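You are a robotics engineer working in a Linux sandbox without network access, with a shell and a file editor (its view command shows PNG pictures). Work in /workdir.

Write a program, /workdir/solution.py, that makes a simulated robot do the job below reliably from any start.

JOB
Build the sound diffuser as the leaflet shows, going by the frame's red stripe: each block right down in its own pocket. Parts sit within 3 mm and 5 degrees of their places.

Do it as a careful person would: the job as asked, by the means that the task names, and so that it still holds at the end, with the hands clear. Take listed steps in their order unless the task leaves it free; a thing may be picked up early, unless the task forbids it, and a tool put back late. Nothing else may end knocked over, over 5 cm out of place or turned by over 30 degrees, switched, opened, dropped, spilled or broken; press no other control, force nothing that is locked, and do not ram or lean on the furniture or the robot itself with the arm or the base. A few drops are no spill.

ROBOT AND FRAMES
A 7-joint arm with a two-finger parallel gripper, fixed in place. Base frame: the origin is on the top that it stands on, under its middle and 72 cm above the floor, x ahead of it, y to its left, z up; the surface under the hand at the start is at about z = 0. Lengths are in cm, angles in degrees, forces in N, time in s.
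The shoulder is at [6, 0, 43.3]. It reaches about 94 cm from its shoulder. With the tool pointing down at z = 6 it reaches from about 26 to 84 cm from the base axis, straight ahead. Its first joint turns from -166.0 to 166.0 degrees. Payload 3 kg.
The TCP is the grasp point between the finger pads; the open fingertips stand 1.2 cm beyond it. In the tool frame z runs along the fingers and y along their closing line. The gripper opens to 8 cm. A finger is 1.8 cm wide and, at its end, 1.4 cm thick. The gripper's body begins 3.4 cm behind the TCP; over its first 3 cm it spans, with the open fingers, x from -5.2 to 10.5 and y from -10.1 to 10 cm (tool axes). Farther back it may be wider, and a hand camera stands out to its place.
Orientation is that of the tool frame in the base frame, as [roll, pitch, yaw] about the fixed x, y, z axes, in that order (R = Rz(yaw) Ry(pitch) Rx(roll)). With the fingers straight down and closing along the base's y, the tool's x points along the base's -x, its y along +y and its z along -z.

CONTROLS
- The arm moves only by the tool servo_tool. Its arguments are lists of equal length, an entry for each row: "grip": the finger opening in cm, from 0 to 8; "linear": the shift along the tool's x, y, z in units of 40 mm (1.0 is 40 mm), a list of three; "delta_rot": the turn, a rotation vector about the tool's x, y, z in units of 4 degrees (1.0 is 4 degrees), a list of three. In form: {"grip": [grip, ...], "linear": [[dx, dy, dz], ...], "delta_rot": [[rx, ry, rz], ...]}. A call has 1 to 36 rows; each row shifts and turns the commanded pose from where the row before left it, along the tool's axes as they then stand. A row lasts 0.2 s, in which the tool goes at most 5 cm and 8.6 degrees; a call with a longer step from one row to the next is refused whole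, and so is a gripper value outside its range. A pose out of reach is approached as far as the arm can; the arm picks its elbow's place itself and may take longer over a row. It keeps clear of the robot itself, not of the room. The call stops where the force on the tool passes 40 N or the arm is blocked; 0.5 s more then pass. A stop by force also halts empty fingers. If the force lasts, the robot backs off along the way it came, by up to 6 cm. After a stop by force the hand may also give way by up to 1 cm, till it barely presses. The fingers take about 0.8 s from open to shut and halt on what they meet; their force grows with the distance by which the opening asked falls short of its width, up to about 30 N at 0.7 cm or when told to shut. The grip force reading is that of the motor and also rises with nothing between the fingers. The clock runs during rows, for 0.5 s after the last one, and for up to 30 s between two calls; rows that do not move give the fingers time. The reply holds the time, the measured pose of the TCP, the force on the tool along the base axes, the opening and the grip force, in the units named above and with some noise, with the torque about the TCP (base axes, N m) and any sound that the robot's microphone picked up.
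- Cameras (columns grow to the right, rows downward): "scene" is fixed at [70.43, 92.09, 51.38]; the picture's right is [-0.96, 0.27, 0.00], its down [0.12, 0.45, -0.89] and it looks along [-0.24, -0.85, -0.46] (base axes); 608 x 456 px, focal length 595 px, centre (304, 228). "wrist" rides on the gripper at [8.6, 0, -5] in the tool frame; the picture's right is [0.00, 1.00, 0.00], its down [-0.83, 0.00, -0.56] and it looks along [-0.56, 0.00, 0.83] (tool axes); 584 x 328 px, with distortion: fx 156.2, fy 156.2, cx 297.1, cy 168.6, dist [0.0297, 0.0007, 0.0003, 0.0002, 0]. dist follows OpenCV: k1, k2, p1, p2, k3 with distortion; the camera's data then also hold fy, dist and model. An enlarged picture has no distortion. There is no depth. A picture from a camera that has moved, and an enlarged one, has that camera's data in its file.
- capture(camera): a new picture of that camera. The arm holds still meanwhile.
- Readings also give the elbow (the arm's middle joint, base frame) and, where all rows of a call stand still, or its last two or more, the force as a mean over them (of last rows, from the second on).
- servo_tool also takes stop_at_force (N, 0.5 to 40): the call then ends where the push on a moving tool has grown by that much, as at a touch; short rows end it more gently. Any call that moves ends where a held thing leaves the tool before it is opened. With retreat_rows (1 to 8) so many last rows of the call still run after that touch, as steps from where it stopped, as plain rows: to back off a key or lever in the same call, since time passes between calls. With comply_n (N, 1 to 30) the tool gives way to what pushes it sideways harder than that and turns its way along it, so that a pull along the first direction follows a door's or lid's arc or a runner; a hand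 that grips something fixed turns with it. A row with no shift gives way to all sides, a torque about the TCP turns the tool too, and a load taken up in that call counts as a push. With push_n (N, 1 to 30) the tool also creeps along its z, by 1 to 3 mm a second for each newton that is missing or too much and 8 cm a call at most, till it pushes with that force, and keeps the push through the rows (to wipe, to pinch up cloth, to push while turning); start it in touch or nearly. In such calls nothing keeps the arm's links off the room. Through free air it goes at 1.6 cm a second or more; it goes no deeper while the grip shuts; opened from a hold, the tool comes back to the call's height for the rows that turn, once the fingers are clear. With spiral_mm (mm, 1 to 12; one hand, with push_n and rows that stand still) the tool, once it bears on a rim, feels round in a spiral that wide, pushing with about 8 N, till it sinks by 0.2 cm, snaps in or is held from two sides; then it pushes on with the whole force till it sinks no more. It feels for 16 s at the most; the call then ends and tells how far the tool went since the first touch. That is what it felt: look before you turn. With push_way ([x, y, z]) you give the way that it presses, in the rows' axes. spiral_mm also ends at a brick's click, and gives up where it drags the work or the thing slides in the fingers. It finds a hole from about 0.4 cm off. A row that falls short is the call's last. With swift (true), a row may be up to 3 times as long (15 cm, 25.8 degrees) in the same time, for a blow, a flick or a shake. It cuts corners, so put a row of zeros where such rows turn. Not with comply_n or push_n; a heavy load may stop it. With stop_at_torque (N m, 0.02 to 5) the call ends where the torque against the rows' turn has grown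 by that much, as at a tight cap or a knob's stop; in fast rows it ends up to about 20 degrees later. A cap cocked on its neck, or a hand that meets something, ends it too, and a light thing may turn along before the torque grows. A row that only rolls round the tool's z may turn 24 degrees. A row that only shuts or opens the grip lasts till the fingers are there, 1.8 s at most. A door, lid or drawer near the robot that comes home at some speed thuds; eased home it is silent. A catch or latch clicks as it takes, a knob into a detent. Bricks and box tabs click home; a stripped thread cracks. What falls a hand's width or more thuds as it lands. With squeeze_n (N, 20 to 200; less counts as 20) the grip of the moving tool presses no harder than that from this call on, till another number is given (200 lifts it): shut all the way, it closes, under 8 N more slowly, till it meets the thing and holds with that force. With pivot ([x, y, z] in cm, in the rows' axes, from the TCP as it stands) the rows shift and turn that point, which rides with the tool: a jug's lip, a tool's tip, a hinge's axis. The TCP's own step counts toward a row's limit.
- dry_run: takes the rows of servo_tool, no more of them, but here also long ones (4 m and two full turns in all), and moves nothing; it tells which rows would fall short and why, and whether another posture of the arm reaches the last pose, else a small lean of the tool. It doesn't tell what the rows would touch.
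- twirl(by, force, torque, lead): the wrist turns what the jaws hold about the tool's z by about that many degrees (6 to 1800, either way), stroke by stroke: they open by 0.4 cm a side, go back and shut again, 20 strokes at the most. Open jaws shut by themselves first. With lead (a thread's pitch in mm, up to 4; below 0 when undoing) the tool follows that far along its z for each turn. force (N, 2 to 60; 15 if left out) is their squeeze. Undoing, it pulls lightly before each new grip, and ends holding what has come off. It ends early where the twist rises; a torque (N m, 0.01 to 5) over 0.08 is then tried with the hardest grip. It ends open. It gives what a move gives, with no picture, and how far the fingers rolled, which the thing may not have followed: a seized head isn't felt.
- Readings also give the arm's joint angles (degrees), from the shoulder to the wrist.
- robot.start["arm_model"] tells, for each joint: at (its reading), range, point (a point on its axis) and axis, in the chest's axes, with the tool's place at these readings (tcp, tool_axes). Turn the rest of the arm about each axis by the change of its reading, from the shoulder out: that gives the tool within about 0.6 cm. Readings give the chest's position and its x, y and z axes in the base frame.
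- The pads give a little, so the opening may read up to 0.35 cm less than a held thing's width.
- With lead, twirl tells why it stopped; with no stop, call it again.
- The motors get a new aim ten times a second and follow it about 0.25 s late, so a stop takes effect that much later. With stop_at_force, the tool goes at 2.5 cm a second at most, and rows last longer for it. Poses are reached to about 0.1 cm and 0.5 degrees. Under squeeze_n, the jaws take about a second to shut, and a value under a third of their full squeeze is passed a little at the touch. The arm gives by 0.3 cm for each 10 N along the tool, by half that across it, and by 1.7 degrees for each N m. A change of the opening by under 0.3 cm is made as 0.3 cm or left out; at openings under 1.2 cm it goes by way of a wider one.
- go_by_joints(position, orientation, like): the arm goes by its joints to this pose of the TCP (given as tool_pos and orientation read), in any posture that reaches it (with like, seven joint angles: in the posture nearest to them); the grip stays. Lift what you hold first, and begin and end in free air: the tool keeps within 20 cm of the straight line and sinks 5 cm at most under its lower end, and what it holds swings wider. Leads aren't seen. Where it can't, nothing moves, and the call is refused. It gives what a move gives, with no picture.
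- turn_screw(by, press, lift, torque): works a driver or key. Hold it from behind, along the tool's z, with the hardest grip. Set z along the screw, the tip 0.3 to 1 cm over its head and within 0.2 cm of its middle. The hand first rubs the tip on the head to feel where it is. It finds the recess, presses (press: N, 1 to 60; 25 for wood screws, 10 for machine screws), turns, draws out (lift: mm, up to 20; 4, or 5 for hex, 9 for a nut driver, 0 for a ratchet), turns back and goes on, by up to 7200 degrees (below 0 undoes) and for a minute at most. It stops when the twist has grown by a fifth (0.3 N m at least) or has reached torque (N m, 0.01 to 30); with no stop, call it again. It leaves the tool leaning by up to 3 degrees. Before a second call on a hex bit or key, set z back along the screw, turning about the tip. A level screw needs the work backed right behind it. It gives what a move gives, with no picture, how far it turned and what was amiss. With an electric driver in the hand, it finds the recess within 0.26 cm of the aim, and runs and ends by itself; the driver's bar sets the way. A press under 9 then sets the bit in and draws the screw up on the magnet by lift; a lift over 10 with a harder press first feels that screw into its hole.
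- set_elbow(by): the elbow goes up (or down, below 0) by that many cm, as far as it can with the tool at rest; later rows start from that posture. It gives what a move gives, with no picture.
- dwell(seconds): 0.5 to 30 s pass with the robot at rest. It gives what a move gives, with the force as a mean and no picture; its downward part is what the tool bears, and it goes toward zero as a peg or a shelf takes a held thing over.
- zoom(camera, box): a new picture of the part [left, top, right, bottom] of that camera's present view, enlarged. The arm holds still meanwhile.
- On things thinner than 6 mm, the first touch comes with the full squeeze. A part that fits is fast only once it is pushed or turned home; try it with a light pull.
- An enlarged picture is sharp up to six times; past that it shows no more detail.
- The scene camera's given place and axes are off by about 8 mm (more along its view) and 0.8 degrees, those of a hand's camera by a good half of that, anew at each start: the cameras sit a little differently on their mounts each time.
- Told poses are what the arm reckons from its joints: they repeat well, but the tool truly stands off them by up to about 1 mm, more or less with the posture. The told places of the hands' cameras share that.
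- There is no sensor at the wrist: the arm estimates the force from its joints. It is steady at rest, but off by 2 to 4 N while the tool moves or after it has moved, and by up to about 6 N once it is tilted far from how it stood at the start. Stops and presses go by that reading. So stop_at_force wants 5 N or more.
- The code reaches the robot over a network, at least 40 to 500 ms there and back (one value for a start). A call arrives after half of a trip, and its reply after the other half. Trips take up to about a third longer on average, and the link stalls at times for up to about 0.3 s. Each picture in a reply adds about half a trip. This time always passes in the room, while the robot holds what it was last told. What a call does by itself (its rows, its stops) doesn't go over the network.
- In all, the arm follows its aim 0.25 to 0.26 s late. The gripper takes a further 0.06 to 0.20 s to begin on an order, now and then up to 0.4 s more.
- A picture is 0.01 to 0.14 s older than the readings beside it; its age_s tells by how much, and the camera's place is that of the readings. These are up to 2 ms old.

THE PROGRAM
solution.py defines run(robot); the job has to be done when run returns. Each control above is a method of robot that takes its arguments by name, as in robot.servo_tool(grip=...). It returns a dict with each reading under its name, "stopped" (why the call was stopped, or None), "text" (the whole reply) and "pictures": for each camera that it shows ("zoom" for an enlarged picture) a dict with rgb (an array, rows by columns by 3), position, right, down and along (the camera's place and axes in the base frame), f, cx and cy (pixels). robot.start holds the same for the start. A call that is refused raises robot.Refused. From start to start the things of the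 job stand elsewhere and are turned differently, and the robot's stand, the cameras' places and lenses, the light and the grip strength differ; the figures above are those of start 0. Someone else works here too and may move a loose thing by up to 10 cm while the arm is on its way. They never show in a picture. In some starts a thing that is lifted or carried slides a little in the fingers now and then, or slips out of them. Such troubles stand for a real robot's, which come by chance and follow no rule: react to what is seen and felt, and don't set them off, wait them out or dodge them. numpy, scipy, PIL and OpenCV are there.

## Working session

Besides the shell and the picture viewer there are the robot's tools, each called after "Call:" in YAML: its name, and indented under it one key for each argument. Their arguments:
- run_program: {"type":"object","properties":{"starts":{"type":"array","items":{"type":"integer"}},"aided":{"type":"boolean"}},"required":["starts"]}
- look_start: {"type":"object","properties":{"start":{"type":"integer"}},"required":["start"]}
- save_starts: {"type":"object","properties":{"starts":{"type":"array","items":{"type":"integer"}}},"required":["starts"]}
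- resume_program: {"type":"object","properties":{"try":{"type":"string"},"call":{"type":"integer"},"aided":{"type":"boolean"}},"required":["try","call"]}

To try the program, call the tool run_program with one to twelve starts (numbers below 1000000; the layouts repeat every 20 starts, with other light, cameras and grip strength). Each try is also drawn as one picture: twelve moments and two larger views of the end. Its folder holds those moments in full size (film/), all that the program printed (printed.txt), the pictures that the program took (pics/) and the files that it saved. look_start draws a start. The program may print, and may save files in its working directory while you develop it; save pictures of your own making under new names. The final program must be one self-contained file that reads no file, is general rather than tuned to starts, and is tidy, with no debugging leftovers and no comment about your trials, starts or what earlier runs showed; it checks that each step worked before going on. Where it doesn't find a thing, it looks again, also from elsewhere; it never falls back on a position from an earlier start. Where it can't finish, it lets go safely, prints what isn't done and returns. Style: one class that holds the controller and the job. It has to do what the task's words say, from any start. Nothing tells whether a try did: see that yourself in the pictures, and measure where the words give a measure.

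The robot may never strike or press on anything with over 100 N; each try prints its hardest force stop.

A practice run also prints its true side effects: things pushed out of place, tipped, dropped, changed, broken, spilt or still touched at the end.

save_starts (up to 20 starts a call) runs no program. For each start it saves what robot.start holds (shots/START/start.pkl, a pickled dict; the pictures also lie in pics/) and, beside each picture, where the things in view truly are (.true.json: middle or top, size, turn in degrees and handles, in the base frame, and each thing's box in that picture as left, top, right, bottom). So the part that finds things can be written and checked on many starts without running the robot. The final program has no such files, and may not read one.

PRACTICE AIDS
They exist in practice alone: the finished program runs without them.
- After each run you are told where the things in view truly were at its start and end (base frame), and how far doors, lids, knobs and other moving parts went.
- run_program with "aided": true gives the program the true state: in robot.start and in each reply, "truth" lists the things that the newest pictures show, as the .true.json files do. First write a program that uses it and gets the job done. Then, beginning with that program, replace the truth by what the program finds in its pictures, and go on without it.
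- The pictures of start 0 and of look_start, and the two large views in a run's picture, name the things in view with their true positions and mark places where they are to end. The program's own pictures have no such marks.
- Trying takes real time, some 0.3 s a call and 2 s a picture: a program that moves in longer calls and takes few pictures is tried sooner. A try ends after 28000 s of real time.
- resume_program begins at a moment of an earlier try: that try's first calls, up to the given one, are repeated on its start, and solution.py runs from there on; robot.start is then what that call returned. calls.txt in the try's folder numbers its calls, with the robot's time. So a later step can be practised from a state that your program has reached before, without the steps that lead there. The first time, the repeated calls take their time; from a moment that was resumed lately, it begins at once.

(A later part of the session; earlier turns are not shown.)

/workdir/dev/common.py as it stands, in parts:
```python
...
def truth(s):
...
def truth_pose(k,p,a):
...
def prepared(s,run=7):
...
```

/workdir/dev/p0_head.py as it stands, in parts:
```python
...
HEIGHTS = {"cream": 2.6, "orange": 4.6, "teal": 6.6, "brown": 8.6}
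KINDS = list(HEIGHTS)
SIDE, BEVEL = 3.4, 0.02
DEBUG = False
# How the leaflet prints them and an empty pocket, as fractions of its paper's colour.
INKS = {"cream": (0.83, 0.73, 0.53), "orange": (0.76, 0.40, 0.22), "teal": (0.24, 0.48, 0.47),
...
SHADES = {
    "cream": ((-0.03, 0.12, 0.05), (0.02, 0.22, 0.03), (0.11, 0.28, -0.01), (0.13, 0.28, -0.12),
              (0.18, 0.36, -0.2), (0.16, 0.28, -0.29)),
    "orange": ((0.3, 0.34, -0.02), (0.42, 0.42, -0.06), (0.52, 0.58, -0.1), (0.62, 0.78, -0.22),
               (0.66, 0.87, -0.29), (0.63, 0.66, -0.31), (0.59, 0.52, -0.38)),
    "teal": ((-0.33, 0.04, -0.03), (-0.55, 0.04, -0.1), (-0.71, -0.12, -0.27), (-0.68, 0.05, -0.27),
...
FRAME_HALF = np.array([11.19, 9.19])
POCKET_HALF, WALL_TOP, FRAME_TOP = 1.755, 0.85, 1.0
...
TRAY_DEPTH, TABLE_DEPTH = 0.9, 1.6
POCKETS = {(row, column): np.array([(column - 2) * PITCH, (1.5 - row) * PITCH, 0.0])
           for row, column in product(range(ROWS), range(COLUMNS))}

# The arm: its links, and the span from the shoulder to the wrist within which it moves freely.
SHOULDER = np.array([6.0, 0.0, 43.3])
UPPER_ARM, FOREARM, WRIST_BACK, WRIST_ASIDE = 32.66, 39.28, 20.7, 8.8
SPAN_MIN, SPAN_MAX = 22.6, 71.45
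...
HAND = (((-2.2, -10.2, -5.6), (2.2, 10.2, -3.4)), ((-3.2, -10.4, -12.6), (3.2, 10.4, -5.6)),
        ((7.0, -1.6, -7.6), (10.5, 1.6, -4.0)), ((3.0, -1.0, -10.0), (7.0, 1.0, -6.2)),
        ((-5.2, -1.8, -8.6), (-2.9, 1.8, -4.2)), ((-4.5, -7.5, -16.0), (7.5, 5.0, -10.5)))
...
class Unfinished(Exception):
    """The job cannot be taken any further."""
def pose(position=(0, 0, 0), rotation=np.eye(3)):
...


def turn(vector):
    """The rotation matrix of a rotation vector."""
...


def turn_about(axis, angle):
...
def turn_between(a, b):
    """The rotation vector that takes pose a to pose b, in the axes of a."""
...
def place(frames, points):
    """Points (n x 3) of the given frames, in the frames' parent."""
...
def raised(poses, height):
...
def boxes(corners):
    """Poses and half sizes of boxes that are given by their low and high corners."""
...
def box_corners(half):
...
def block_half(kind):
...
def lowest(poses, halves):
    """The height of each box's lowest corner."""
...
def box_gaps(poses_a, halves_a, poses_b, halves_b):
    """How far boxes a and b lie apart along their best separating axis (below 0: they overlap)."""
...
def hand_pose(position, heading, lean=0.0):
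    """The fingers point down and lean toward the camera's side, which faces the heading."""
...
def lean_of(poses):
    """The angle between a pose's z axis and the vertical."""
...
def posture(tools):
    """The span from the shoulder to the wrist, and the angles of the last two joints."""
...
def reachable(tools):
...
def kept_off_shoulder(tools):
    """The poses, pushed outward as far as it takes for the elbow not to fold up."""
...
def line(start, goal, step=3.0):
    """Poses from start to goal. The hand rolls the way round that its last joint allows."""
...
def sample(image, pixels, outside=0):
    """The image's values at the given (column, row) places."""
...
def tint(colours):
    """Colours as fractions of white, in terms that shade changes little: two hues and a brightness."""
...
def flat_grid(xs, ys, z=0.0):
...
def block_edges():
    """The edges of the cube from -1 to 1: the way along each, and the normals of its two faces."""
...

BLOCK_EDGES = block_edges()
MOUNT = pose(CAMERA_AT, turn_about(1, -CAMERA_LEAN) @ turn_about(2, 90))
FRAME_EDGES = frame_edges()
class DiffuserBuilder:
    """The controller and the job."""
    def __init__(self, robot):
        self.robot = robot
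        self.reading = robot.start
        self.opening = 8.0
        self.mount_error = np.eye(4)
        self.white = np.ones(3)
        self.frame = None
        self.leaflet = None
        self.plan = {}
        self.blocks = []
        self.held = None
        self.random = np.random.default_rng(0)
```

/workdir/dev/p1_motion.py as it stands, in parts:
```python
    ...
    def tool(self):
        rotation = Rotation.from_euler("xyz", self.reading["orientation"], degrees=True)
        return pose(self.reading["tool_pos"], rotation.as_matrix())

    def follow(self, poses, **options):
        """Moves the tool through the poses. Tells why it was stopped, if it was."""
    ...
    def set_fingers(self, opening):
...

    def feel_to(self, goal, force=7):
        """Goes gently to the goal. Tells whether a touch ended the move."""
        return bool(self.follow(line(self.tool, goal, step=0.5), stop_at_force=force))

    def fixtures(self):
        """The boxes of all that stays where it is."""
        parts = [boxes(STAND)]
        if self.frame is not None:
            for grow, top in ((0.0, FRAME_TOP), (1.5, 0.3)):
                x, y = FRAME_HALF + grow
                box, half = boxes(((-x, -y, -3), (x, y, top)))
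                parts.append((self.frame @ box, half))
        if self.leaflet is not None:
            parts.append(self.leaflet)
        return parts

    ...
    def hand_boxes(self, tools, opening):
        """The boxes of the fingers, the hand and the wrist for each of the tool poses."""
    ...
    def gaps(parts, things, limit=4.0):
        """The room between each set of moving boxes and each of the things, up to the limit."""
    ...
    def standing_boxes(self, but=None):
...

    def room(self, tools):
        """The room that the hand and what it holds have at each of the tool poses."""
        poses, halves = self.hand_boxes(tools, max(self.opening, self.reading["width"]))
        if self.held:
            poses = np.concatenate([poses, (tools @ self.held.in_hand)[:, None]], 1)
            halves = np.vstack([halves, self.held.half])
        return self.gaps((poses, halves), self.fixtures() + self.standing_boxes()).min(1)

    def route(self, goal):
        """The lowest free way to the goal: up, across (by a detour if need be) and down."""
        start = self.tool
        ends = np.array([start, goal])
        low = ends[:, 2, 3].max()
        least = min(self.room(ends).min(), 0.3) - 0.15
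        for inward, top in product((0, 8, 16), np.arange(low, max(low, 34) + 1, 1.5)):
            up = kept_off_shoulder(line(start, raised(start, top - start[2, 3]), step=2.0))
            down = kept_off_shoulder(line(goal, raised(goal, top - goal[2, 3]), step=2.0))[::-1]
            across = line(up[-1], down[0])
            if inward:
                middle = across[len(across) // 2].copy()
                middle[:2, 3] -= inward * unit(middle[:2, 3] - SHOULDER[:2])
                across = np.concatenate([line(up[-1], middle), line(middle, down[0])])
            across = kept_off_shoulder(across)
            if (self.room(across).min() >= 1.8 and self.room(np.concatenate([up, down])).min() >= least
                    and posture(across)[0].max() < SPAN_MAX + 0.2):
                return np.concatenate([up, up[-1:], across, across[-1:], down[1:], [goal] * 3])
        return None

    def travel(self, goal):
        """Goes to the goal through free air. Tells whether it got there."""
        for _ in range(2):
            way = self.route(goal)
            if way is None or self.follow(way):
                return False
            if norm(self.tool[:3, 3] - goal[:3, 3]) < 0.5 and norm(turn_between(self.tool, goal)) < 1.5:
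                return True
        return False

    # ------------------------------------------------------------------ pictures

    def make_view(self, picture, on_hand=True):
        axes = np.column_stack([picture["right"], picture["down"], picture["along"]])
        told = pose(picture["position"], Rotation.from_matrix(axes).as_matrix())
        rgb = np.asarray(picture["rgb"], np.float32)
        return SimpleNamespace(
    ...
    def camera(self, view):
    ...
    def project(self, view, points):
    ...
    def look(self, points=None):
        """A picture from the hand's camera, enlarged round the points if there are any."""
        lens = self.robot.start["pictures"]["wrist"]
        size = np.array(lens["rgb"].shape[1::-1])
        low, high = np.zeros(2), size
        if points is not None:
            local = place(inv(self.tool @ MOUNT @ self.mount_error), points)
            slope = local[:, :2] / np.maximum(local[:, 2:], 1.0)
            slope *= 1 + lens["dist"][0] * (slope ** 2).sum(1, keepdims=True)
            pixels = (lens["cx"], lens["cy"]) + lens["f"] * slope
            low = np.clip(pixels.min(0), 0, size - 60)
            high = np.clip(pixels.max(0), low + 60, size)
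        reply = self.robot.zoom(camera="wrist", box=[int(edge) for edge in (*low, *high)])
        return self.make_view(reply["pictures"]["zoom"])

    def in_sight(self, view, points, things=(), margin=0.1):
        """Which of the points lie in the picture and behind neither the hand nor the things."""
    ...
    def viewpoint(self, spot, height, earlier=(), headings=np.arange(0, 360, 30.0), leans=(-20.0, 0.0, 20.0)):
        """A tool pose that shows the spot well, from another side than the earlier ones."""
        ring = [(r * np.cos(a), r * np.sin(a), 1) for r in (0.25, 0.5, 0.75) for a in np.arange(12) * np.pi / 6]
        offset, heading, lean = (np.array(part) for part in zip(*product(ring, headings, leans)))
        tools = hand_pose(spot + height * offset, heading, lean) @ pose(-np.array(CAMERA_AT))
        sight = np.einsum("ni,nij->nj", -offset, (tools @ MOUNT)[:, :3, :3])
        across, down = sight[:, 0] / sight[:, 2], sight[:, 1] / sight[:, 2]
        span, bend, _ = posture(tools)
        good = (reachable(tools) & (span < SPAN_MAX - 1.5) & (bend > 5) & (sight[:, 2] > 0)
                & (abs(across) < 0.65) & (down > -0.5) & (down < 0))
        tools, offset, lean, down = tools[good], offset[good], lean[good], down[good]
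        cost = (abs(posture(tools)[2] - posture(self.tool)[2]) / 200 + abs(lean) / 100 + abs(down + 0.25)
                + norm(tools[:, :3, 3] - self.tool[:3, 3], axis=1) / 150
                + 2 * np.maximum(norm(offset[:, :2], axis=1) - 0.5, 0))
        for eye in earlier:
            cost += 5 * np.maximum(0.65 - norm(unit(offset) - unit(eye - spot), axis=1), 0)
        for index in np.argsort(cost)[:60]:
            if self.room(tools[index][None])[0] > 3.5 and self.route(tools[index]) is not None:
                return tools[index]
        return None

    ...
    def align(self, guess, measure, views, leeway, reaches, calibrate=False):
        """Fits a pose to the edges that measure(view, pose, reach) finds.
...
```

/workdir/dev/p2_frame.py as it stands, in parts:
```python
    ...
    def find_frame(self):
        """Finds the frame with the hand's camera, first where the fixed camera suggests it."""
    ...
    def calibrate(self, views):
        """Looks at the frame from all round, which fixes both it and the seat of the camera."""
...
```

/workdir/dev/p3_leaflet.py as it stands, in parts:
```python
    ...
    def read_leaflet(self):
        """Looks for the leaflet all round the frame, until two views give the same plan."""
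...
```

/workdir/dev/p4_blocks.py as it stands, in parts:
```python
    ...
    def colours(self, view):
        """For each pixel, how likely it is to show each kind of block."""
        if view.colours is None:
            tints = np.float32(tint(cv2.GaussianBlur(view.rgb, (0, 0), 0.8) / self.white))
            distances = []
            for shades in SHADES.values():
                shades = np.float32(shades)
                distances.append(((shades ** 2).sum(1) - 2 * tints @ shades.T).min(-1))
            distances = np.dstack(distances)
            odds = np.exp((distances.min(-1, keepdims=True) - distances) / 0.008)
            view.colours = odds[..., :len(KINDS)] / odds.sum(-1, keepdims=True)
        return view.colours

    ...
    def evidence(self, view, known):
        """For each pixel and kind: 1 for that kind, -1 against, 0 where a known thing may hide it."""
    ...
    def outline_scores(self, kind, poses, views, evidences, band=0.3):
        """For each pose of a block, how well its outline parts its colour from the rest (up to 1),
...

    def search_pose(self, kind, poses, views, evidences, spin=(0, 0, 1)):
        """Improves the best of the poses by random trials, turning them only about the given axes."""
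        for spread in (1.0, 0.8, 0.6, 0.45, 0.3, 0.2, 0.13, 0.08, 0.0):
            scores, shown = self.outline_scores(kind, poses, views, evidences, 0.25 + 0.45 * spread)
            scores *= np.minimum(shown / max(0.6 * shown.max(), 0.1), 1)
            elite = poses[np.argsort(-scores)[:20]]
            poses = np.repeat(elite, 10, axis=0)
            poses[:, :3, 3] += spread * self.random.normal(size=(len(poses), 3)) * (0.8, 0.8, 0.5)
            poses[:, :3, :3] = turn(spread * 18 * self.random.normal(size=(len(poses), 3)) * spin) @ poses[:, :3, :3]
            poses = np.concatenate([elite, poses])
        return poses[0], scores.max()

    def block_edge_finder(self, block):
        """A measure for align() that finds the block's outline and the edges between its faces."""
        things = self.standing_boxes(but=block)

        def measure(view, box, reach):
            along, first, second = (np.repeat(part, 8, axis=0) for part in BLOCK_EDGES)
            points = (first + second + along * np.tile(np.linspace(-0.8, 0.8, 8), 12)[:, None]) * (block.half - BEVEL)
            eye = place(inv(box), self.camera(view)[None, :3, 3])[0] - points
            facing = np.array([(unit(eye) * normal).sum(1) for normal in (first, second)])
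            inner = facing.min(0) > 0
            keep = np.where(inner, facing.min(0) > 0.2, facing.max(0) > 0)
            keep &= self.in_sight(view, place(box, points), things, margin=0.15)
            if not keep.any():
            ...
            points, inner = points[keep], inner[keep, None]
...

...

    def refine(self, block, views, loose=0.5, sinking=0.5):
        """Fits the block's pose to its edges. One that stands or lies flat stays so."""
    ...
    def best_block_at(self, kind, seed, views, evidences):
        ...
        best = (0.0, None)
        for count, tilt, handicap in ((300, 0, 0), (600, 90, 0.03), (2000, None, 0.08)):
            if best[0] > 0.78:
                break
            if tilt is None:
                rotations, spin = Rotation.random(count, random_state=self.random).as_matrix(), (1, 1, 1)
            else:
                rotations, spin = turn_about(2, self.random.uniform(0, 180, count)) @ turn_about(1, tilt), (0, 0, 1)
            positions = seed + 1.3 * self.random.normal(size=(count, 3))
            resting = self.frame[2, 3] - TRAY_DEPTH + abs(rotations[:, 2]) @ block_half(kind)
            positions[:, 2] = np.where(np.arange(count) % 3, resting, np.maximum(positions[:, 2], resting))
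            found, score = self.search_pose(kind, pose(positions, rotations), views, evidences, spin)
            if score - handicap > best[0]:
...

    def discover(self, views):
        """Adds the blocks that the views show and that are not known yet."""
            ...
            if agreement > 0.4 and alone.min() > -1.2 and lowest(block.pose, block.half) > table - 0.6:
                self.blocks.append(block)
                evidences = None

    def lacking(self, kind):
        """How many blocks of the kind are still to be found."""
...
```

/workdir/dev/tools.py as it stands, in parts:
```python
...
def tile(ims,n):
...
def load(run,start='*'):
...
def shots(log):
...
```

View /workdir/dev/z.png

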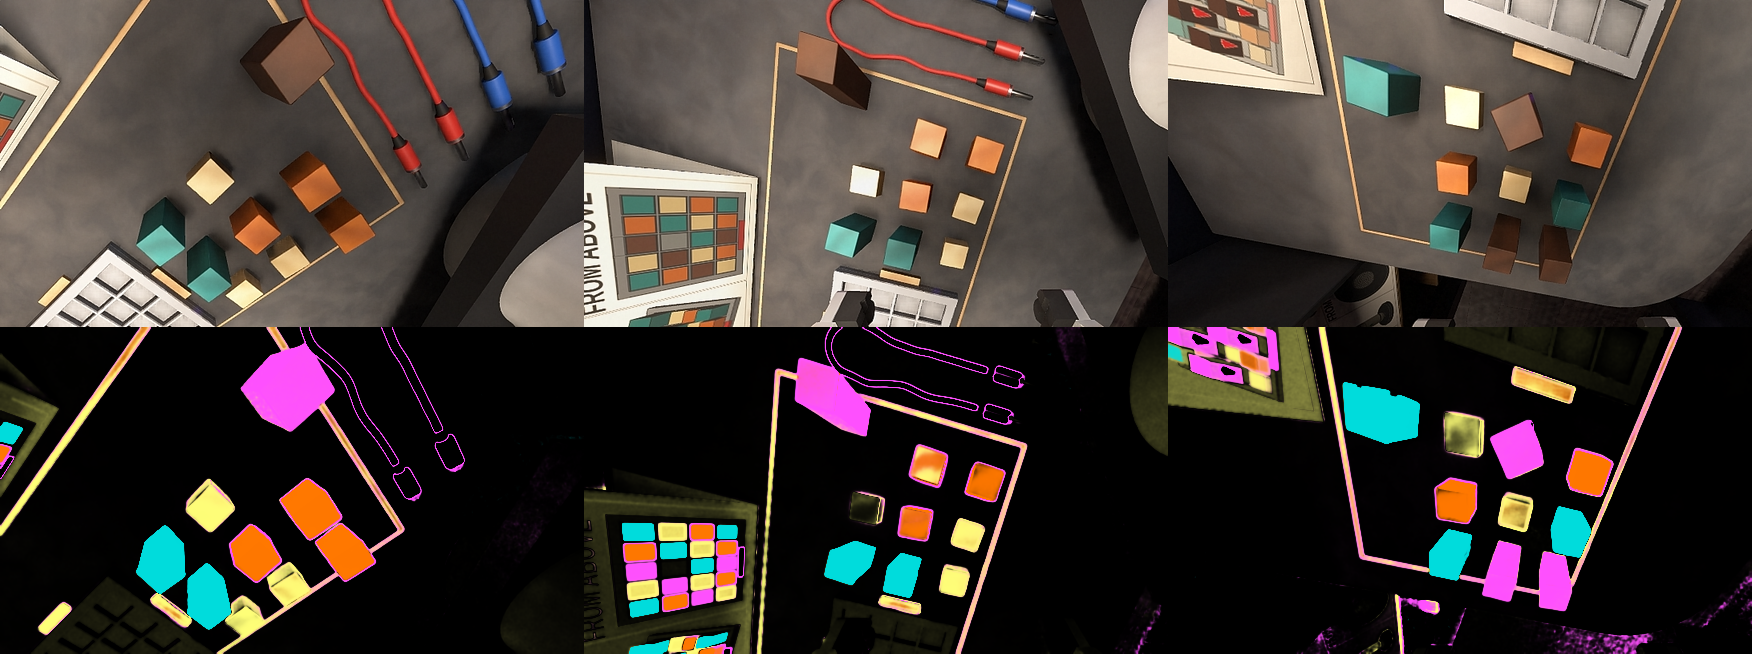

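```bash
cd /workdir/dev; python - <<'EOF'
from common import *
for s in (3,18,9,15):
    st,log=tools.load(7,s); j=DiffuserBuilder(SimpleNamespace(start=st)); E=[]
    for i,p,r in tools.shots(log):
        j.reading=r; v=j.make_view(p); E.append([*(v.tool[:3,3]-j.tool[:3,3]),*turn_between(j.tool,v.tool)])
    E=np.array(E); print(s,E.mean(0).round(3),E.std(0).round(3))
    print('   ',(E[6:,:3]*100).round().astype(int).tolist())
print(log[0][2]['text'])
EOF
```

```text
3 [-0.002  0.066  0.016  0.021  0.03   0.042] [0.02  0.022 0.014 0.062 0.06  0.029]
    [[-2, 8, 2], [-3, 11, 3], [-2, 5, 3], [2, 4, 2], [1, 6, 1], [2, 5, 0], [0, 7, 0], [1, 4, 2], [1, 4, 2], [2, 2, 1], [-2, 8, 4], [2, 6, -2], [5, 7, 2]]
18 [-0.043  0.104  0.029  0.     0.062 -0.124] [0.022 0.027 0.02  0.036 0.03  0.034]
    [[-2, 10, 2], [-4, 15, 4], [-6, 11, 7], [-6, 11, 0], [-3, 8, 5], [0, 7, 2], [-6, 8, 2], [-8, 10, 5], [-7, 8, 5], [-7, 8, 4], [-6, 10, 5], [-1, 6, 2], [-2, 12, 4]]
9 [-0.039 -0.095 -0.003  0.014  0.063  0.098] [0.02  0.013 0.016 0.049 0.034 0.019]
    [[-8, -11, -1], [-9, -9, 0], [-5, -12, 1], [-2, -6, 2], [-1, -10, 1], [-1, -8, -1], [-3, -9, -3], [-3, -10, 1], [-5, -11, -4], [-2, -12, 0], [-3, -9, -4], [-3, -8, 0], [-3, -8, -1]]
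15 [-0.006  0.076  0.034  0.015  0.042 -0.017] [0.017 0.018 0.012 0.034 0.036 0.032]
    [[-1, 10, 2], [-3, 9, 3], [-1, 8, 7], [-1, 9, 2], [-1, 4, 3], [2, 7, 3], [1, 6, 2], [0, 7, 3], [1, 5, 2], [0, 6, 2], [-1, 7, 3], [1, 5, 3], [1, 7, 4]]
time_s: 8.1
tool_pos: [52.06, 26.27, 32.93]
orientation: [-180.0, -0.2, 150.1]
ft_force: [-0.9, 1.0, 0.0]
mean force: [-0.44, 0.71, -0.19]
ft_torque: [-0.05, -0.03, 0.05]
width: 8.0
gripper_force: 0.1
joint angles: [42.5, 4.7, -12.9, 129.0, 1.7, 46.5, 58.3]
elbow: [15.11, 5.81, 74.1]
joints allow a turn about the tool's z of: [60.0, -260.0]
chest position: [0.0, -0.0, 43.27]
chest axes: [[1.0, 0.0, 0.0], [0.0, 1.0, 0.0], [0.0, 0.0, 1.0]]
```

```bash
cd /workdir/dev; python - <<'EOF'
s=open('p4_blocks.py').read()
s=s.replace('''            tints = np.float32(tint(cv2.GaussianBlur(view.rgb, (0, 0), 0.8) / self.white))
''','''            rgb = cv2.GaussianBlur(view.rgb, (0, 0), 0.8)
            tints = np.float32(tint(rgb / self.white))
            tints[rgb[..., :2].min(-1) > 248] = SHADES["cream"][1]
''')
a=s.index("    def search_pose"); b=s.index("    def block_edge_finder")
s=s[:a]+'''    def search_pose(self, kind, poses, views, evidences, steps):
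        """Improves the best of the poses by random steps along and about their own axes."""
        for spread in (1.0, 0.8, 0.6, 0.45, 0.3, 0.2, 0.13, 0.08, 0.0):
            scores, shown = self.outline_scores(kind, poses, views, evidences, 0.25 + 0.45 * spread)
            scores *= np.minimum(shown / max(0.6 * shown.max(), 0.1), 1)
            elite = poses[np.argsort(-scores)[:20]]
            trials = np.repeat(elite, 10, axis=0)
            step = spread * self.random.normal(size=(len(trials), 6)) * steps
            poses = np.concatenate([elite, trials @ pose(step[:, :3], turn(step[:, 3:]))])
        return poses[0], scores.max()

'''+s[b:]
s=s.replace('''        for count, tilt, handicap in ((300, 0, 0), (600, 90, 0.03), (2000, None, 0.08)):
''','''        for count, tilt, steps, handicap in ((300, 0, (0.8, 0.8, 0.5, 0, 0, 18), 0.0),
                                             (600, 90, (0.5, 0.8, 0.8, 18, 0, 0), 0.03),
                                             (2000, None, (0.7, 0.7, 0.7, 15, 15, 15), 0.08)):
''')
s=s.replace('''                rotations, spin = Rotation.random(count, random_state=self.random).as_matrix(), (1, 1, 1)
''','''                rotations = Rotation.random(count, random_state=self.random).as_matrix()
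''')
s=s.replace('''                rotations, spin = turn_about(2, self.random.uniform(0, 180, count)) @ turn_about(1, tilt), (0, 0, 1)
''','''                rotations = turn_about(2, self.random.uniform(0, 180, count)) @ turn_about(1, tilt)
''')
s=s.replace("views, evidences, spin)","views, evidences, steps)")
s=s.replace('''                self.blocks.append(block)
''','''                block.pocket = self.pocket_of(block)
                self.blocks.append(block)
''')
s+='''
    def seat(self, pocket):
        """The pose of the block that belongs in the pocket, when it is right down in it."""
        return self.frame @ pose(POCKETS[pocket] + (0, 0, HEIGHTS[self.plan[pocket]] / 2))

    def pocket_of(self, block):
        """The pocket that the block belongs in and is right down in, if there is one."""
        for pocket, kind in self.plan.items():
            off = place(inv(self.seat(pocket)), block.pose[None, :3, 3])[0]
            if kind == block.kind and norm(off[:2]) < 0.45 and off[2] < 0.4 and lean_of(block.pose) < 5:
                return pocket
        return None

    def forget(self, block):
        self.blocks = [other for other in self.blocks if other is not block]

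    def is_there(self, block, views):
        """Whether the views show the block in its place; None if they show too little of it."""
        others = [other for other in self.blocks if other is not block]
        evidences = [self.evidence(view, others) for view in views]
        nudges = pose(flat_grid(*[(-0.2, 0, 0.2)] * 2).reshape(-1, 3))
        scores, shown = self.outline_scores(block.kind, nudges @ block.pose, views, evidences, band=0.4)
        if DEBUG: print("  there?", block.kind, block.pose[:3, 3].round(1), scores.max().round(2), shown.max().round(2))
        return bool(scores.max() > 0.42) if shown.min() > 0.45 else None

    def gone_blocks(self, views):
        """The known blocks that the views show not to be where they were."""
        gone = []
        for block in self.blocks:
            things = self.standing_boxes(but=block) + [self.leaflet]
            upper = place(block.pose, box_corners(0.8 * block.half))
            clear = [view for view in views if self.in_sight(view, upper, things).sum() >= 4
                     and norm(self.camera(view)[:3, 3] - block.pose[:3, 3]) < 40]
            if clear and self.is_there(block, clear) is False:
                gone.append(block)
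        return gone

    def views_of(self, spot, count=3):
        """Pictures of the spot's surroundings from several sides."""
        views = []
        for _ in range(count):
            tool = self.viewpoint(spot, 26, [self.camera(view)[:3, 3] for view in views])
            if tool is not None and self.travel(tool):
                views.append(self.look(spot + box_corners((15, 15, 3))))
        return views

    def survey(self, first=()):
        """Looks at the given spots, then ever farther round the frame, until all blocks are known."""
        sweep = list(place(self.frame, np.array([(x, y, 0.0) for x, y in SWEEP])))
        if len(first):
            sweep.sort(key=lambda spot: norm(spot - first[0]))
        views = []
        for number, spot in enumerate([*first, *sweep]):
            if number >= len(first) and not any(self.lacking(kind) for kind in KINDS):
                break
            new = self.views_of(np.append(spot[:2], self.frame[2, 3] + 1))
            for block in self.gone_blocks(new):
                if DEBUG: print("  gone", block.kind, block.pose[:3, 3].round(1))
                self.forget(block)
            views = views[-6:] + new
            if len(views) > 1:
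                self.discover(views)
'''
open('p4_blocks.py','w').write(s)

s=open('p0_head.py').read()
s=s.replace('''
# The arm: its links''','''SWEEP = ((27, 3), (-27, 3), (0, -22), (47, 8), (0, 5), (24, -22), (-24, -22), (-42, 8), (45, 25), (-35, 22))

# The arm: its links''')
s=s.replace('''BLOCK_EDGES = block_edges()
''','''def grips(kind):
    """The tool poses that hold a block near its upper end, and the share of the pads on it."""
    leans = (0, 10, 20, 30, 38, 45, 60, 90)
    lean, depth, aside = np.array(list(product(
        sorted({*leans, *np.negative(leans)}), (0.0, 0.25, 0.55, 1.2, 2.0, 3.3), (0.0, 0.7)))).T
    half = block_half(kind)
    tools = hand_pose(np.column_stack([-aside * np.sign(lean), 0 * lean, half[2] - depth]), 0 * lean, lean)
    pads = flat_grid(*[np.linspace(-0.75, 0.75, 6)] * 2).reshape(-1, 3)[:, [0, 2, 1]]
    share = np.clip((half - abs(place(tools, pads))) / 0.3 + 0.5, 0, 1).prod(-1).mean(1)
    palm, palm_half = boxes(HAND[0])
    room = box_gaps(tools @ palm, np.tile(palm_half, (len(tools), 1)),
                    np.tile(np.eye(4), (len(tools), 1, 1)), np.tile(half, (len(tools), 1)))
    keep = (share > 0.48) & (room > 0.4) & (depth <= half[2]) & ((aside == 0) | (abs(lean) >= 45))
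    return tools[keep], share[keep]


QUARTER_TURNS = pose(rotation=turn_about(2, np.arange(4) * 90.0))
SYMMETRIES = np.concatenate([QUARTER_TURNS, QUARTER_TURNS @ pose(rotation=turn_about(0, 180))])
BLOCK_EDGES = block_edges()
''')
s=s.replace("        self.mount_error = np.eye(4)\n","        self.mount_error = np.eye(4)\n        self.reading_error = np.zeros(3)\n")
s=s.replace("        self.held = None\n","        self.held = None\n        self.parking = None\n        self.blocked = []\n")
s=s.replace("SIDE, BEVEL = 3.4, 0.02\n","SIDE, BEVEL = 3.4, 0.02\nOPEN = 4.7\n")
open('p0_head.py','w').write(s)

s=open('p1_motion.py').read()
s=s.replace('return pose(self.reading["tool_pos"], rotation.as_matrix())','return pose(self.reading["tool_pos"] + self.reading_error, rotation.as_matrix())')
s=s.replace('''        return self.make_view(reply["pictures"]["zoom"])
''','''        view = self.make_view(reply["pictures"]["zoom"])
        self.reading_error = view.tool[:3, 3] - self.reading["tool_pos"]
        return view
''')
a=s.index("    def feel_to"); b=s.index("    def fixtures")
s=s[:a]+'''    def feel_to(self, goal, force=8, step=0.5):
        """Goes gently to the goal. Tells whether something ended the move."""
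        way = kept_off_shoulder(line(self.tool, goal, step))
        return bool(self.follow(np.concatenate([way, way[-1:]]), stop_at_force=force))

    def settle(self, goal, tip):
        """Corrects the pose until the tip, a point that rides with the tool, is where the goal has it."""
        for _ in range(4):
            miss = place(self.tool, tip[None]) - place(goal, tip[None])
            if DEBUG: print("    settle", miss.round(3), turn_between(goal, self.tool).round(2))
            if norm(miss[0, :2]) < 0.025 and norm(turn_between(self.tool, goal)) < 0.5:
                return
            if self.follow([goal, goal], stop_at_force=10):
                return

    def raise_elbow(self):
        """Brings the elbow back up over the line to the hand, where all joints have room."""
        if abs(self.reading["joint angles"][2]) > 30:
            before = self.tool
            self.reading = self.robot.set_elbow(by=25)
            if DEBUG: print("    elbow", self.reading["joint angles"], (self.tool[:3, 3] - before[:3, 3]).round(2), self.reading["time_s"])
        if abs(self.reading["joint angles"][2]) > 80 and not self.held:
            home = hand_pose((*self.frame[:2, 3] * 0.8, 42), 200)
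            way = self.route(home)
            if way is not None and not self.follow(way):
                bearing = np.degrees(np.arctan2(home[1, 3], home[0, 3] - SHOULDER[0]))
                self.reading = self.robot.go_by_joints(
                    position=self.reading["tool_pos"], orientation=self.reading["orientation"],
                    like=[bearing, -10, 0, 135, 0, 55, posture(home)[2]])
                if DEBUG: print("    reposture", self.reading["joint angles"], self.reading["time_s"])

'''+s[b:]
s=s.replace('''    def room(self, tools):
        """The room that the hand and what it holds have at each of the tool poses."""
''','''    def room(self, tools, aloft=False):
        """The room that the hand and what it holds have; aloft, also above any block anywhere."""
''')
s=s.replace('''        return self.gaps((poses, halves), self.fixtures() + self.standing_boxes()).min(1)
''','''        room = self.gaps((poses, halves), self.fixtures() + self.standing_boxes()).min(1)
        return np.minimum(room, lowest(poses, halves).min(1) - BLOCK_TOPS) if aloft else room
''')
s=s.replace("if (self.room(across).min() >= 1.8 and","if (self.room(across, aloft=True).min() >= 1.8 and")
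s=s.replace("if self.room(tools[index][None])[0] > 3.5 and","if self.room(tools[index][None], aloft=True)[0] > 2.6 and")
a=s.index("    def travel"); b=s.index("    # ------------------------------------------------------------------ pictures")
s=s[:a]+'''    def travel(self, goal):
        """Goes to the goal through free air. Tells whether it got there."""
        if self.frame is not None and self.room(self.tool[None], aloft=True)[0] > 1.5:
            self.raise_elbow()
        for _ in range(3):
            way = self.route(goal)
            if way is None:
                return False
            stopped = self.follow(way)
            if stopped and (self.held or "force" in stopped):
                return False
            if norm(self.tool[:3, 3] - goal[:3, 3]) < 0.5 and norm(turn_between(self.tool, goal)) < 1.5:
                return True
        return False

'''+s[b:]
open('p1_motion.py','w').write(s)
s=open('p0_head.py').read()
s=s.replace("OPEN = 4.7\n","OPEN, BLOCK_TOPS = 4.7, 10.0\n")
open('p0_head.py','w').write(s)
EOF
cat > p5_job.py <<'EOF'
    # ------------------------------------------------------------------ choosing a move

    def find_parking(self):
        """Finds plain, bare places before the frame, where blocks can wait or be taken anew."""
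        spots = place(self.frame, flat_grid(np.arange(-30, 31, 3.0), np.arange(-28, -15, 3.0), -TABLE_DEPTH))
        spots = spots[abs(norm(spots[..., :2], axis=-1) - 56) < 14]
        patches = spots[:, None] + flat_grid(*[np.linspace(-4, 4, 11)] * 2).reshape(-1, 3)
        plain, marked = np.zeros((2, len(spots)), bool)
        for view in self.views_of(spots.mean(0), count=2):
            tints = sample(np.float32(tint(cv2.GaussianBlur(view.rgb, (0, 0), 2) / self.white)),
                           self.project(view, patches))
            seen = self.in_sight(view, patches, self.standing_boxes(), margin=0.6).all(1)
            even = (abs(tints[..., :2]).max((1, 2)) < 0.2) & (np.ptp(tints[..., 2], axis=1) < 0.16)
            plain, marked = plain | seen & even, marked | seen & ~even
        self.parking = spots[plain & ~marked]
        if DEBUG: print("  parking", len(spots), plain.sum(), len(self.parking))

    def parking_poses(self, block):
        """Poses in which the block can be set down at the best free parking place: standing, then lying."""
        others = np.array([box[:2, 3] for box, _ in self.standing_boxes(but=block)]).reshape(-1, 1, 2)
        apart = norm(others - self.parking[:, :2], axis=-1).min(0, initial=14)
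        if not (apart > 7).any():
            return np.zeros((0, 4, 4))
        merit = apart - 0.3 * abs(norm(self.parking[:, :2], axis=1) - 54)
        spot = self.parking[np.where(apart > 7, merit, -np.inf).argmax()]
        rotations = turn_about(2, np.arange(0, 360, 45.0))
        poses = pose(spot, np.concatenate([rotations, rotations @ turn_about(1, 90)]))
        return raised(poses, abs(poses[:, 2, :3]) @ block.half)

    def rate_poses(self, tools, block, opening, floor):
        """What it costs to come down to each tool pose with the block, and which blocks are in the way."""
        others = [other for other in self.blocks if other is not block]
        costs, in_way = np.full(tools.shape[:-2], np.inf), np.zeros(tools.shape[:-2] + (len(others),), bool)
        able = reachable(tools) & (tools[..., 2, 2] < -0.45)
        poses, halves = self.hand_boxes(tools[able], opening)
        things = self.fixtures() + self.standing_boxes(but=block)
        fingers, hand = (np.min([self.gaps((raised(poses[:, part], height), halves[part]), things, limit=1.5)
                                 for height in (0, 3, 6)], axis=0) for part in (slice(4), slice(4, None)))
        room = np.minimum(fingers, hand - 0.3)
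        fixed = len(things) - len(others)
        free = (room[:, :fixed].min(1) > 0.1) & (lowest(poses, halves).min(1) > np.broadcast_to(floor, able.shape)[able])
        in_way[able] = room[:, fixed:] < 0.1
        span, bend, roll = posture(tools[able])
        strain = (np.maximum(span - SPAN_MAX + 1.5, 0) + np.maximum(SPAN_MIN + 1 - span, 0)) / 2
        strain += np.maximum(abs(roll + 45) - 110, 0) / 50 + np.maximum(5 - bend, 0) / 20
        tightness = np.maximum(0.8 - np.where(room < 0.1, 1, room)[:, fixed:].min(1, initial=1), 0)
        costs[able] = np.where(free, lean_of(tools[able]) / 40 + strain + tightness, np.inf)
        return costs, in_way

    def best_move(self, block, targets, target_costs, precise):
        """The cheapest way to take the block to one of the target poses, with the blocks in its way."""
        holds, share = grips(block.kind)
        alike = block.pose @ SYMMETRIES
        picks, puts = alike[:, None] @ holds, targets[:, None] @ holds
        pick_costs, pick_in_way = self.rate_poses(picks, block, OPEN, lowest(block.pose, block.half) + 0.75)
        put_costs, put_in_way = self.rate_poses(puts, block, SIDE + 0.6, lowest(targets, block.half)[:, None] + 0.75)
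        for tool in self.blocked:
            pick_costs += 3 * ((norm(picks[..., :3, 3] - tool[:3, 3], axis=-1) < 1.5)
                               & (norm(turn_between(picks, tool), axis=-1) < 25))
        if precise:
            camera_dip = np.degrees(np.arcsin(puts[..., 2, 0]))
            put_costs += (np.maximum(-camera_dip - 8, 0) / 5) ** 2 + (np.maximum(camera_dip - 15, 0) / 10) ** 2
        in_way = pick_in_way[:, None] | put_in_way
        costs = (pick_costs[:, None] + put_costs + target_costs[:, None] + 2 * (1 - share) + 6 * in_way.sum(-1)
                 + abs(posture(picks)[2][:, None] - posture(puts)[2]) / 300)
        if not np.isfinite(costs).any():
            return None
        which, target, hold = at = np.unravel_index(costs.argmin(), costs.shape)
        others = [other for other in self.blocks if other is not block]
        return SimpleNamespace(block=block, start=alike[which], hold=holds[hold], target=targets[target],
                               cost=costs[at], pocket=None, in_way=[others[i] for i in np.nonzero(in_way[at])[0]])

    def move_to_pocket(self, block):
        pockets = [pocket for pocket in self.empty_pockets() if self.plan[pocket] == block.kind]
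        seats = np.array([self.seat(pocket) for pocket in pockets])
        on_top = self.gaps((raised(seats, 1.0)[:, None], block.half[None]), self.standing_boxes(but=block))
        crowding = 50.0 * (on_top.min(1, initial=1) < 0.1)
        move = self.best_move(block, (seats[:, None] @ QUARTER_TURNS).reshape(-1, 4, 4), crowding.repeat(4), True)
        if move:
            move.pocket = pockets[norm(seats[:, :3, 3] - move.target[:3, 3], axis=1).argmin()]
        return move

    def move_to_parking(self, block):
        targets = self.parking_poses(block)
        return self.best_move(block, targets, 5 + 5.0 * (lean_of(targets) > 45), False) if len(targets) else None

    def next_move(self, kind):
        """The move that best gets a block of the kind nearer to its pocket, or clears its way."""
        loose = [block for block in self.blocks if block.pocket is None]
        on_frame = [block for block in loose if (abs(place(inv(self.frame), block.pose[None, :3, 3])[0, :2])
                                                 < FRAME_HALF + 1).all()]
        moves = []
        for block in on_frame or [block for block in loose if block.kind == kind]:
            moves += [self.move_to_parking(block), self.move_to_pocket(block) if block.kind == kind else None]
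        for _ in range(5):
            move = min(filter(None, moves), key=lambda move: move.cost, default=None)
            if move is None or not move.in_way:
                return move
            moves = [self.move_to_parking(block) for block in move.in_way]
        return None

    # ------------------------------------------------------------------ making a move

    def hover_over(self, tool, height):
        """The pose straight above the tool pose in which the hand is higher than the given height."""
        poses, halves = self.hand_boxes(tool[None], OPEN)
        return kept_off_shoulder(raised(tool, max(height - lowest(poses, halves).min(), 0)))

    def rise(self):
        self.follow(kept_off_shoulder(line(self.tool, self.hover_over(self.tool, BLOCK_TOPS + 2.5), step=2.0)))

    def holding(self):
        return abs(self.reading["width"] - SIDE) < 0.4

    def take(self, move):
        """Looks at the block once more and takes it. Tells whether it is in the hand."""
        block = move.block
        self.opening = OPEN
        top = 2 * block.pose[2, 3] - lowest(block.pose, block.half)
        if not self.travel(self.hover_over(move.start @ move.hold, max(top + 3, BLOCK_TOPS + 2))):
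            self.blocked.append(move.start @ move.hold)
            return False
        view = self.look()
        gone = self.gone_blocks([view])
        block.pose = move.start
        agreement = self.refine(block, [view], loose=0.4, sinking=0.04)
        if DEBUG: print("  refined", (block.pose[:3, 3] - move.start[:3, 3]).round(2), round(agreement, 2), [(b.kind, b.pose[:3, 3].round(1)) for b in gone])
        if agreement < 0.35 or gone:
            spots = [other.pose[:3, 3] for other in gone or [block]]
            for other in gone or [block]:
                self.forget(other)
            self.survey(spots[:1])
            return False
        grasp = block.pose @ move.hold
        self.follow(kept_off_shoulder(line(self.tool, self.hover_over(grasp, self.tool[2, 3] - 2), step=1.0)))
        stopped = self.feel_to(grasp)
        if DEBUG: print("  down", stopped, (self.tool[:3, 3] - grasp[:3, 3]).round(2), turn_between(grasp, self.tool).round(1))
        if norm(self.tool[:3, 3] - grasp[:3, 3]) < 0.4:
            self.set_fingers(0)
            if self.holding():
                block.in_hand = centred(inv(self.tool) @ block.pose)
                block.pocket, self.held = None, block
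                return True
        self.blocked.append(grasp)
        self.set_fingers(OPEN)
        self.rise()
        self.forget(block)
        self.survey([grasp[:3, 3]])
        return False

    def measure_hold(self, view):
        """Finds how the block sits in the fingers now. Tells whether that could be seen."""
        block = self.held
        expected = view.tool @ block.in_hand
        evidences = [self.evidence(view, [other for other in self.blocks if other is not block])]
        found, score = self.search_pose(block.kind, expected[None].repeat(20, 0), [view], evidences,
                                        (0.35, 0, 0.5, 0, 7, 0))
        fits = [self.align(guess, self.block_edge_finder(block), [view], (0.25, 0.1, 0.3, 1, 3, 1),
                           (0.45, 0.3, 0.2, 0.12, 0.08))[:2] for guess in (expected, found)]
        fitted, agreement = fits[int(fits[1][1] > fits[0][1] + 0.08)]
        if DEBUG: print("  in hand", (inv(expected) @ fitted)[:3, 3].round(2), turn_between(expected, fitted).round(1), np.round([fits[0][1], fits[1][1], score], 2))
        if agreement > 0.35:
            block.in_hand = inv(view.tool) @ fitted
        return agreement > 0.35

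    def aim(self, move):
        """Carries the block over its target and looks. Gives the tool pose that sets it down."""
        block = self.held
        near = [2 * box[2, 3] - lowest(box, half) for box, half in self.standing_boxes()
                if norm(box[:2, 3] - move.target[:2, 3]) < 12]
        clear = max(near + [self.frame[2, 3] + FRAME_TOP]) + 2.0 - lowest(move.target, block.half)
        for _ in range(3):
            goal = move.target @ inv(block.in_hand)
            if not self.travel(raised(goal, clear)) or not self.holding():
                return None
            view = self.look(np.vstack([place(self.tool @ block.in_hand, box_corners(block.half + 1)),
                                        move.target[:3, 3] + box_corners((7, 7, 1))]))
            if not self.measure_hold(view) and move.pocket:
                return None
            target = move.target
            if move.pocket:
                frame, agreement, doubt = self.align(self.frame, self.measure_frame, [view],
                                                     (0.1, 0.1, 0.03, 1e-3, 1e-3, 0.4), (0.4, 0.25, 0.15, 0.12))
                if DEBUG: print("  frame", (inv(self.frame) @ frame)[:3, 3].round(2), turn_between(self.frame, frame).round(2), round(agreement, 2), doubt[:2].round(3))
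                if agreement > 0.5:
                    target = frame @ inv(self.frame) @ target
            new_goal = target @ inv(block.in_hand)
            if norm(turn_between(goal, new_goal)) < 4 and norm(goal[:3, 3] - new_goal[:3, 3]) < 0.8:
                break
        return new_goal

    def insert(self, move):
        """Lowers the block into its pocket. Tells whether it went right down."""
        block = self.held
        for force in (8, 12, 16):
            goal = self.aim(move)
            if goal is None:
                return False
            foot = place(block.in_hand, np.array([[0, 0, -block.half[2]]]))[0]
            self.follow([raised(goal, self.tool[2, 3] - goal[2, 3])] * 2)
            above = raised(goal, FRAME_TOP + 0.4)
            if not self.feel_to(above):
                self.settle(above, foot)
                self.feel_to(raised(goal, -0.1), force, step=0.2)
            height = self.tool[2, 3] - goal[2, 3]
            if DEBUG: print("  insert", (self.tool[:3, 3] - goal[:3, 3]).round(2), self.reading["ft_force"], self.reading["ft_torque"], bool(self.reading["stopped"]))
            if not self.holding():
                return False
            if height < 0.35:
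                return True
        return False

    def park(self, move):
        """Sets the block down on the table. Tells whether the table was felt."""
        goal = self.aim(move)
        if goal is None:
            return False
        self.follow(line(self.tool, raised(goal, 2.0), step=1.0))
        touched = self.feel_to(raised(goal, -1.0), force=6, step=0.2)
        if DEBUG: print("  park", touched, (self.tool[:3, 3] - goal[:3, 3]).round(2), self.reading["ft_force"])
        if not touched:
            self.parking = self.parking[norm(self.parking[:, :2] - move.target[:2, 3], axis=1) > 6]
        return touched and self.holding()

    def let_go(self):
        block, self.held = self.held, None
        block.pose = self.tool @ block.in_hand
        self.set_fingers(SIDE + 0.7)
        self.rise()

    def put_aside(self):
        """Sets the held block down anywhere safe, however it sits in the fingers."""
        for _ in range(3):
            targets = self.parking_poses(self.held)[:8]
            tools = targets @ inv(self.held.in_hand)
            if not self.holding() or not reachable(tools).any():
                return
            costs = np.where(reachable(tools), abs(posture(tools)[2] - posture(self.tool)[2]), np.inf)
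            if self.park(SimpleNamespace(target=targets[costs.argmin()], pocket=None)):
                return

    def make_move(self, move):
        """Takes a block to its pocket or to a parking place, and checks where it ended."""
        block = move.block
        if DEBUG: print(self.reading["time_s"], "move", block.kind, block.pose[:3, 3].round(1), "to", move.pocket or move.target[:3, 3].round(1), "lean", np.degrees(np.arcsin([(move.start @ move.hold)[2, 0], (move.target @ move.hold)[2, 0]])).round(), "cost", move.cost.round(1))
        if not self.take(move):
            return
        done = self.insert(move) if move.pocket else self.park(move)
        if not done:
            self.put_aside()
        self.let_go()
        if done:
            block.pose = move.target
            view = self.look(place(block.pose, box_corners(block.half + 3)))
            agreement = self.refine(block, [view], *((0.06, 0.6) if move.pocket else (0.4, 0.15)))
            block.pocket = self.pocket_of(block)
            if DEBUG: print("  left", (block.pose[:3, 3] - move.target[:3, 3]).round(2), round(agreement, 2), block.pocket)
            if agreement > 0.35 and block.pocket == move.pocket and self.is_there(block, [view]) is not False:
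                return
        self.forget(block)
        self.survey([block.pose[:3, 3]])

    # ------------------------------------------------------------------ the job

    def empty_pockets(self):
        filled = [block.pocket for block in self.blocks]
        return [pocket for pocket in self.plan if pocket not in filled]

    def build(self):
        """Follows the leaflet's steps, lowest blocks first, and checks the whole at the end."""
        first_view = self.find_frame()
        self.read_leaflet()
        self.calibrate([first_view])
        self.survey()
        self.find_parking()
        checked = False
        for _ in range(70):
            kinds = [kind for kind in KINDS if kind in map(self.plan.get, self.empty_pockets())]
            if not kinds and checked:
                return
            checked = not kinds
            if checked:
                self.survey([self.frame[:3, 3]])
                continue
            move = self.next_move(kinds[0])
            if move is None:
                self.blocks = [block for block in self.blocks if block.pocket]
                self.survey()
                move = self.next_move(kinds[0])
            if move is None:
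                raise Unfinished(f"no {kinds[0]} block can be found or reached")
            self.make_move(move)
        raise Unfinished("too many moves went wrong")

    def run(self):
        try:
            self.build()
            print("The diffuser is built.")
        except (Unfinished, self.robot.Refused) as trouble:
            if self.held:
                self.put_aside()
                self.let_go()
            empty = [f"{self.plan[pocket]} in row {pocket[0] + 1}, column {pocket[1] + 1}"
                     for pocket in self.empty_pockets()]
            print(f"Not finished: {trouble}. Not in place: {'; '.join(empty) or 'all blocks'}.")


def run(robot):
    DiffuserBuilder(robot).run()
EOF
python - <<'EOF'
s=open('p0_head.py').read()
s=s.replace('''def grips(kind):''','''def centred(in_hand):
    """A block's pose in the tool frame, once the pads have squared and centred it."""
    pitch = np.degrees(np.arctan2(-in_hand[0, 2], -in_hand[2, 2]))
    return pose(in_hand[:3, 3] * (1, 0, 1), turn_about(1, pitch) @ np.diag([1.0, -1, -1]))


def grips(kind):''')
open('p0_head.py','w').write(s)
EOF
cat > all.sh <<'EOF'
./build.sh p0_head.py p1_motion.py p2_frame.py p3_leaflet.py p4_blocks.py p5_job.py "$@"
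EOF
chmod +x all.sh; ./all.sh
cat > test_plan.py <<'EOF'
from common import *
import time
j0,V=prepared(3)
print({k:len(grips(k)[0]) for k in KINDS}, abs(centred(inv(hand_pose((0,0,1),0,20)))-inv(hand_pose((0,0,1),0,20))).max())
for s in map(int,sys.argv[1].split(',')):
    j=DiffuserBuilder(j0.robot); sh=-3.54 if s%20 in (0,1,9,15) else 0
    j.frame=pose((sh,sh,0))@j0.frame; j.leaflet=(pose((sh,sh,0))@j0.leaflet[0],j0.leaflet[1]); j.plan=j0.plan
    j.blocks=[SimpleNamespace(kind=k,pose=truth_pose(k,p,a),half=block_half(k),pocket=None,in_hand=None) for k,p,a in truth(s)]
    spots = place(j.frame, flat_grid(np.arange(-30, 31, 3.0), np.arange(-28, -15, 3.0), -TABLE_DEPTH)); j.parking=spots[abs(norm(spots[..., :2], axis=-1) - 56) < 14]
    t=time.time(); out=[]
    for n in range(40):
        kinds=[k for k in KINDS if k in map(j.plan.get,j.empty_pockets())]
        if not kinds: break
        m=j.next_move(kinds[0])
        if m is None: out.append('STUCK'); break
        a,b=m.start@m.hold,m.target@m.hold
        out.append(f"{m.block.kind[0]}({m.block.pose[0,3]:.0f},{m.block.pose[1,3]:.0f}){'>' if m.pocket else 'P'}{np.degrees(np.arcsin(a[2,0])):.0f}/{np.degrees(np.arcsin(b[2,0])):.0f}:{m.cost:.1f}")
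        m.block.pose=m.target; m.block.pocket=m.pocket
    print(s,len(out),round(time.time()-t),' '.join(out))
EOF
python test_plan.py 3,18,9
```

```text
{'cream': 84, 'orange': 105, 'teal': 111, 'brown': 111} 3.3306690738754696e-16
3 27 14 c(40,12)>10/10:2.8 o(40,2)P0/0:6.0 c(35,7)>10/10:2.0 b(40,-11)P10/10:5.5 c(44,-3)>-10/-10:2.8 b(70,32)P0/0:5.0 t(79,22)P0/0:5.1 c(74,27)>0/-0:1.0 t(70,42)P0/0:5.2 b(79,42)P-20/-20:8.4 c(74,37)>10/10:2.5 o(65,37)>0/-0:0.0 o(39,37)>0/0:0.0 o(35,-3)>10/10:1.1 o(79,32)>-10/-10:2.2 o(30,2)>10/10:2.4 t(48,50)>0/-0:0.0 t(46,31)>0/-0:0.1 t(49,2)>0/-0:0.1 t(44,7)>0/-0:0.4 t(84,37)P-38/-38:8.9 t(39,41)>0/-0:1.0 b(52,37)>0/-0:0.0 b(29,31)>0/0:0.3 b(37,22)>0/-0:0.4 b(74,46)P-20/-20:6.3 b(39,37)>0/-0:0.1
18 28 15 c(40,12)>10/10:2.8 t(52,-0)P0/0:5.0 c(44,-3)>0/-0:1.4 o(40,2)P10/10:6.5 c(35,7)>10/10:2.0 b(70,32)P0/0:5.0 t(79,22)P0/0:5.1 c(74,27)>0/-0:1.0 t(70,43)P0/0:5.7 b(79,42)P-20/-20:8.4 c(74,37)>10/10:2.5 o(65,37)>0/-0:0.0 o(37,22)>10/10:0.6 o(35,-3)>10/10:1.1 o(79,32)>-10/-10:2.2 o(30,2)>10/10:2.4 t(48,50)>0/-0:0.0 t(39,37)>0/0:0.0 t(46,31)>0/0:0.1 t(44,7)>0/-0:0.4 t(84,37)P-38/-38:8.9 t(39,41)>0/-0:1.0 b(52,37)>0/-0:0.0 b(29,31)>0/0:0.3 b(74,46)P-20/-20:6.3 b(39,37)>0/-0:0.1 b(34,-23)P45/-45:7.7 b(39,37)>0/-0:0.1
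9 26 15 t(41,3)P-10/-10:5.6 c(36,8)>0/-0:1.9 o(36,-2)P10/10:6.1 c(31,3)>20/20:2.3 t(46,-2)P-10/-10:5.5 c(41,-6)>20/20:2.7 b(66,29)P0/0:5.0 t(76,19)P0/0:5.4 c(71,24)>0/-0:0.7 b(76,38)P10/10:6.6 c(71,33)>10/10:1.7 o(76,29)>0/-0:0.1 o(40,42)>0/0:0.3 o(26,-2)>20/20:1.9 o(61,33)>-10/-10:2.8 o(31,-6)>0/0:2.9 t(44,29)>0/-0:0.1 t(66,38)>0/-0:0.1 t(29,32)>0/-0:0.4 t(38,23)>0/-0:0.4 t(81,33)P-20/-20:6.3 t(40,34)>0/-0:1.2 b(53,42)>0/-0:0.1 b(46,49)>0/-0:0.1 b(71,43)>0/-0:0.3 b(35,-14)>10/10:0.6
```

```bash
cd /workdir/dev; sed -i 's/^DEBUG = False/DEBUG = True/' p0_head.py; ./all.sh rec.py
```

```text
(no output)
```

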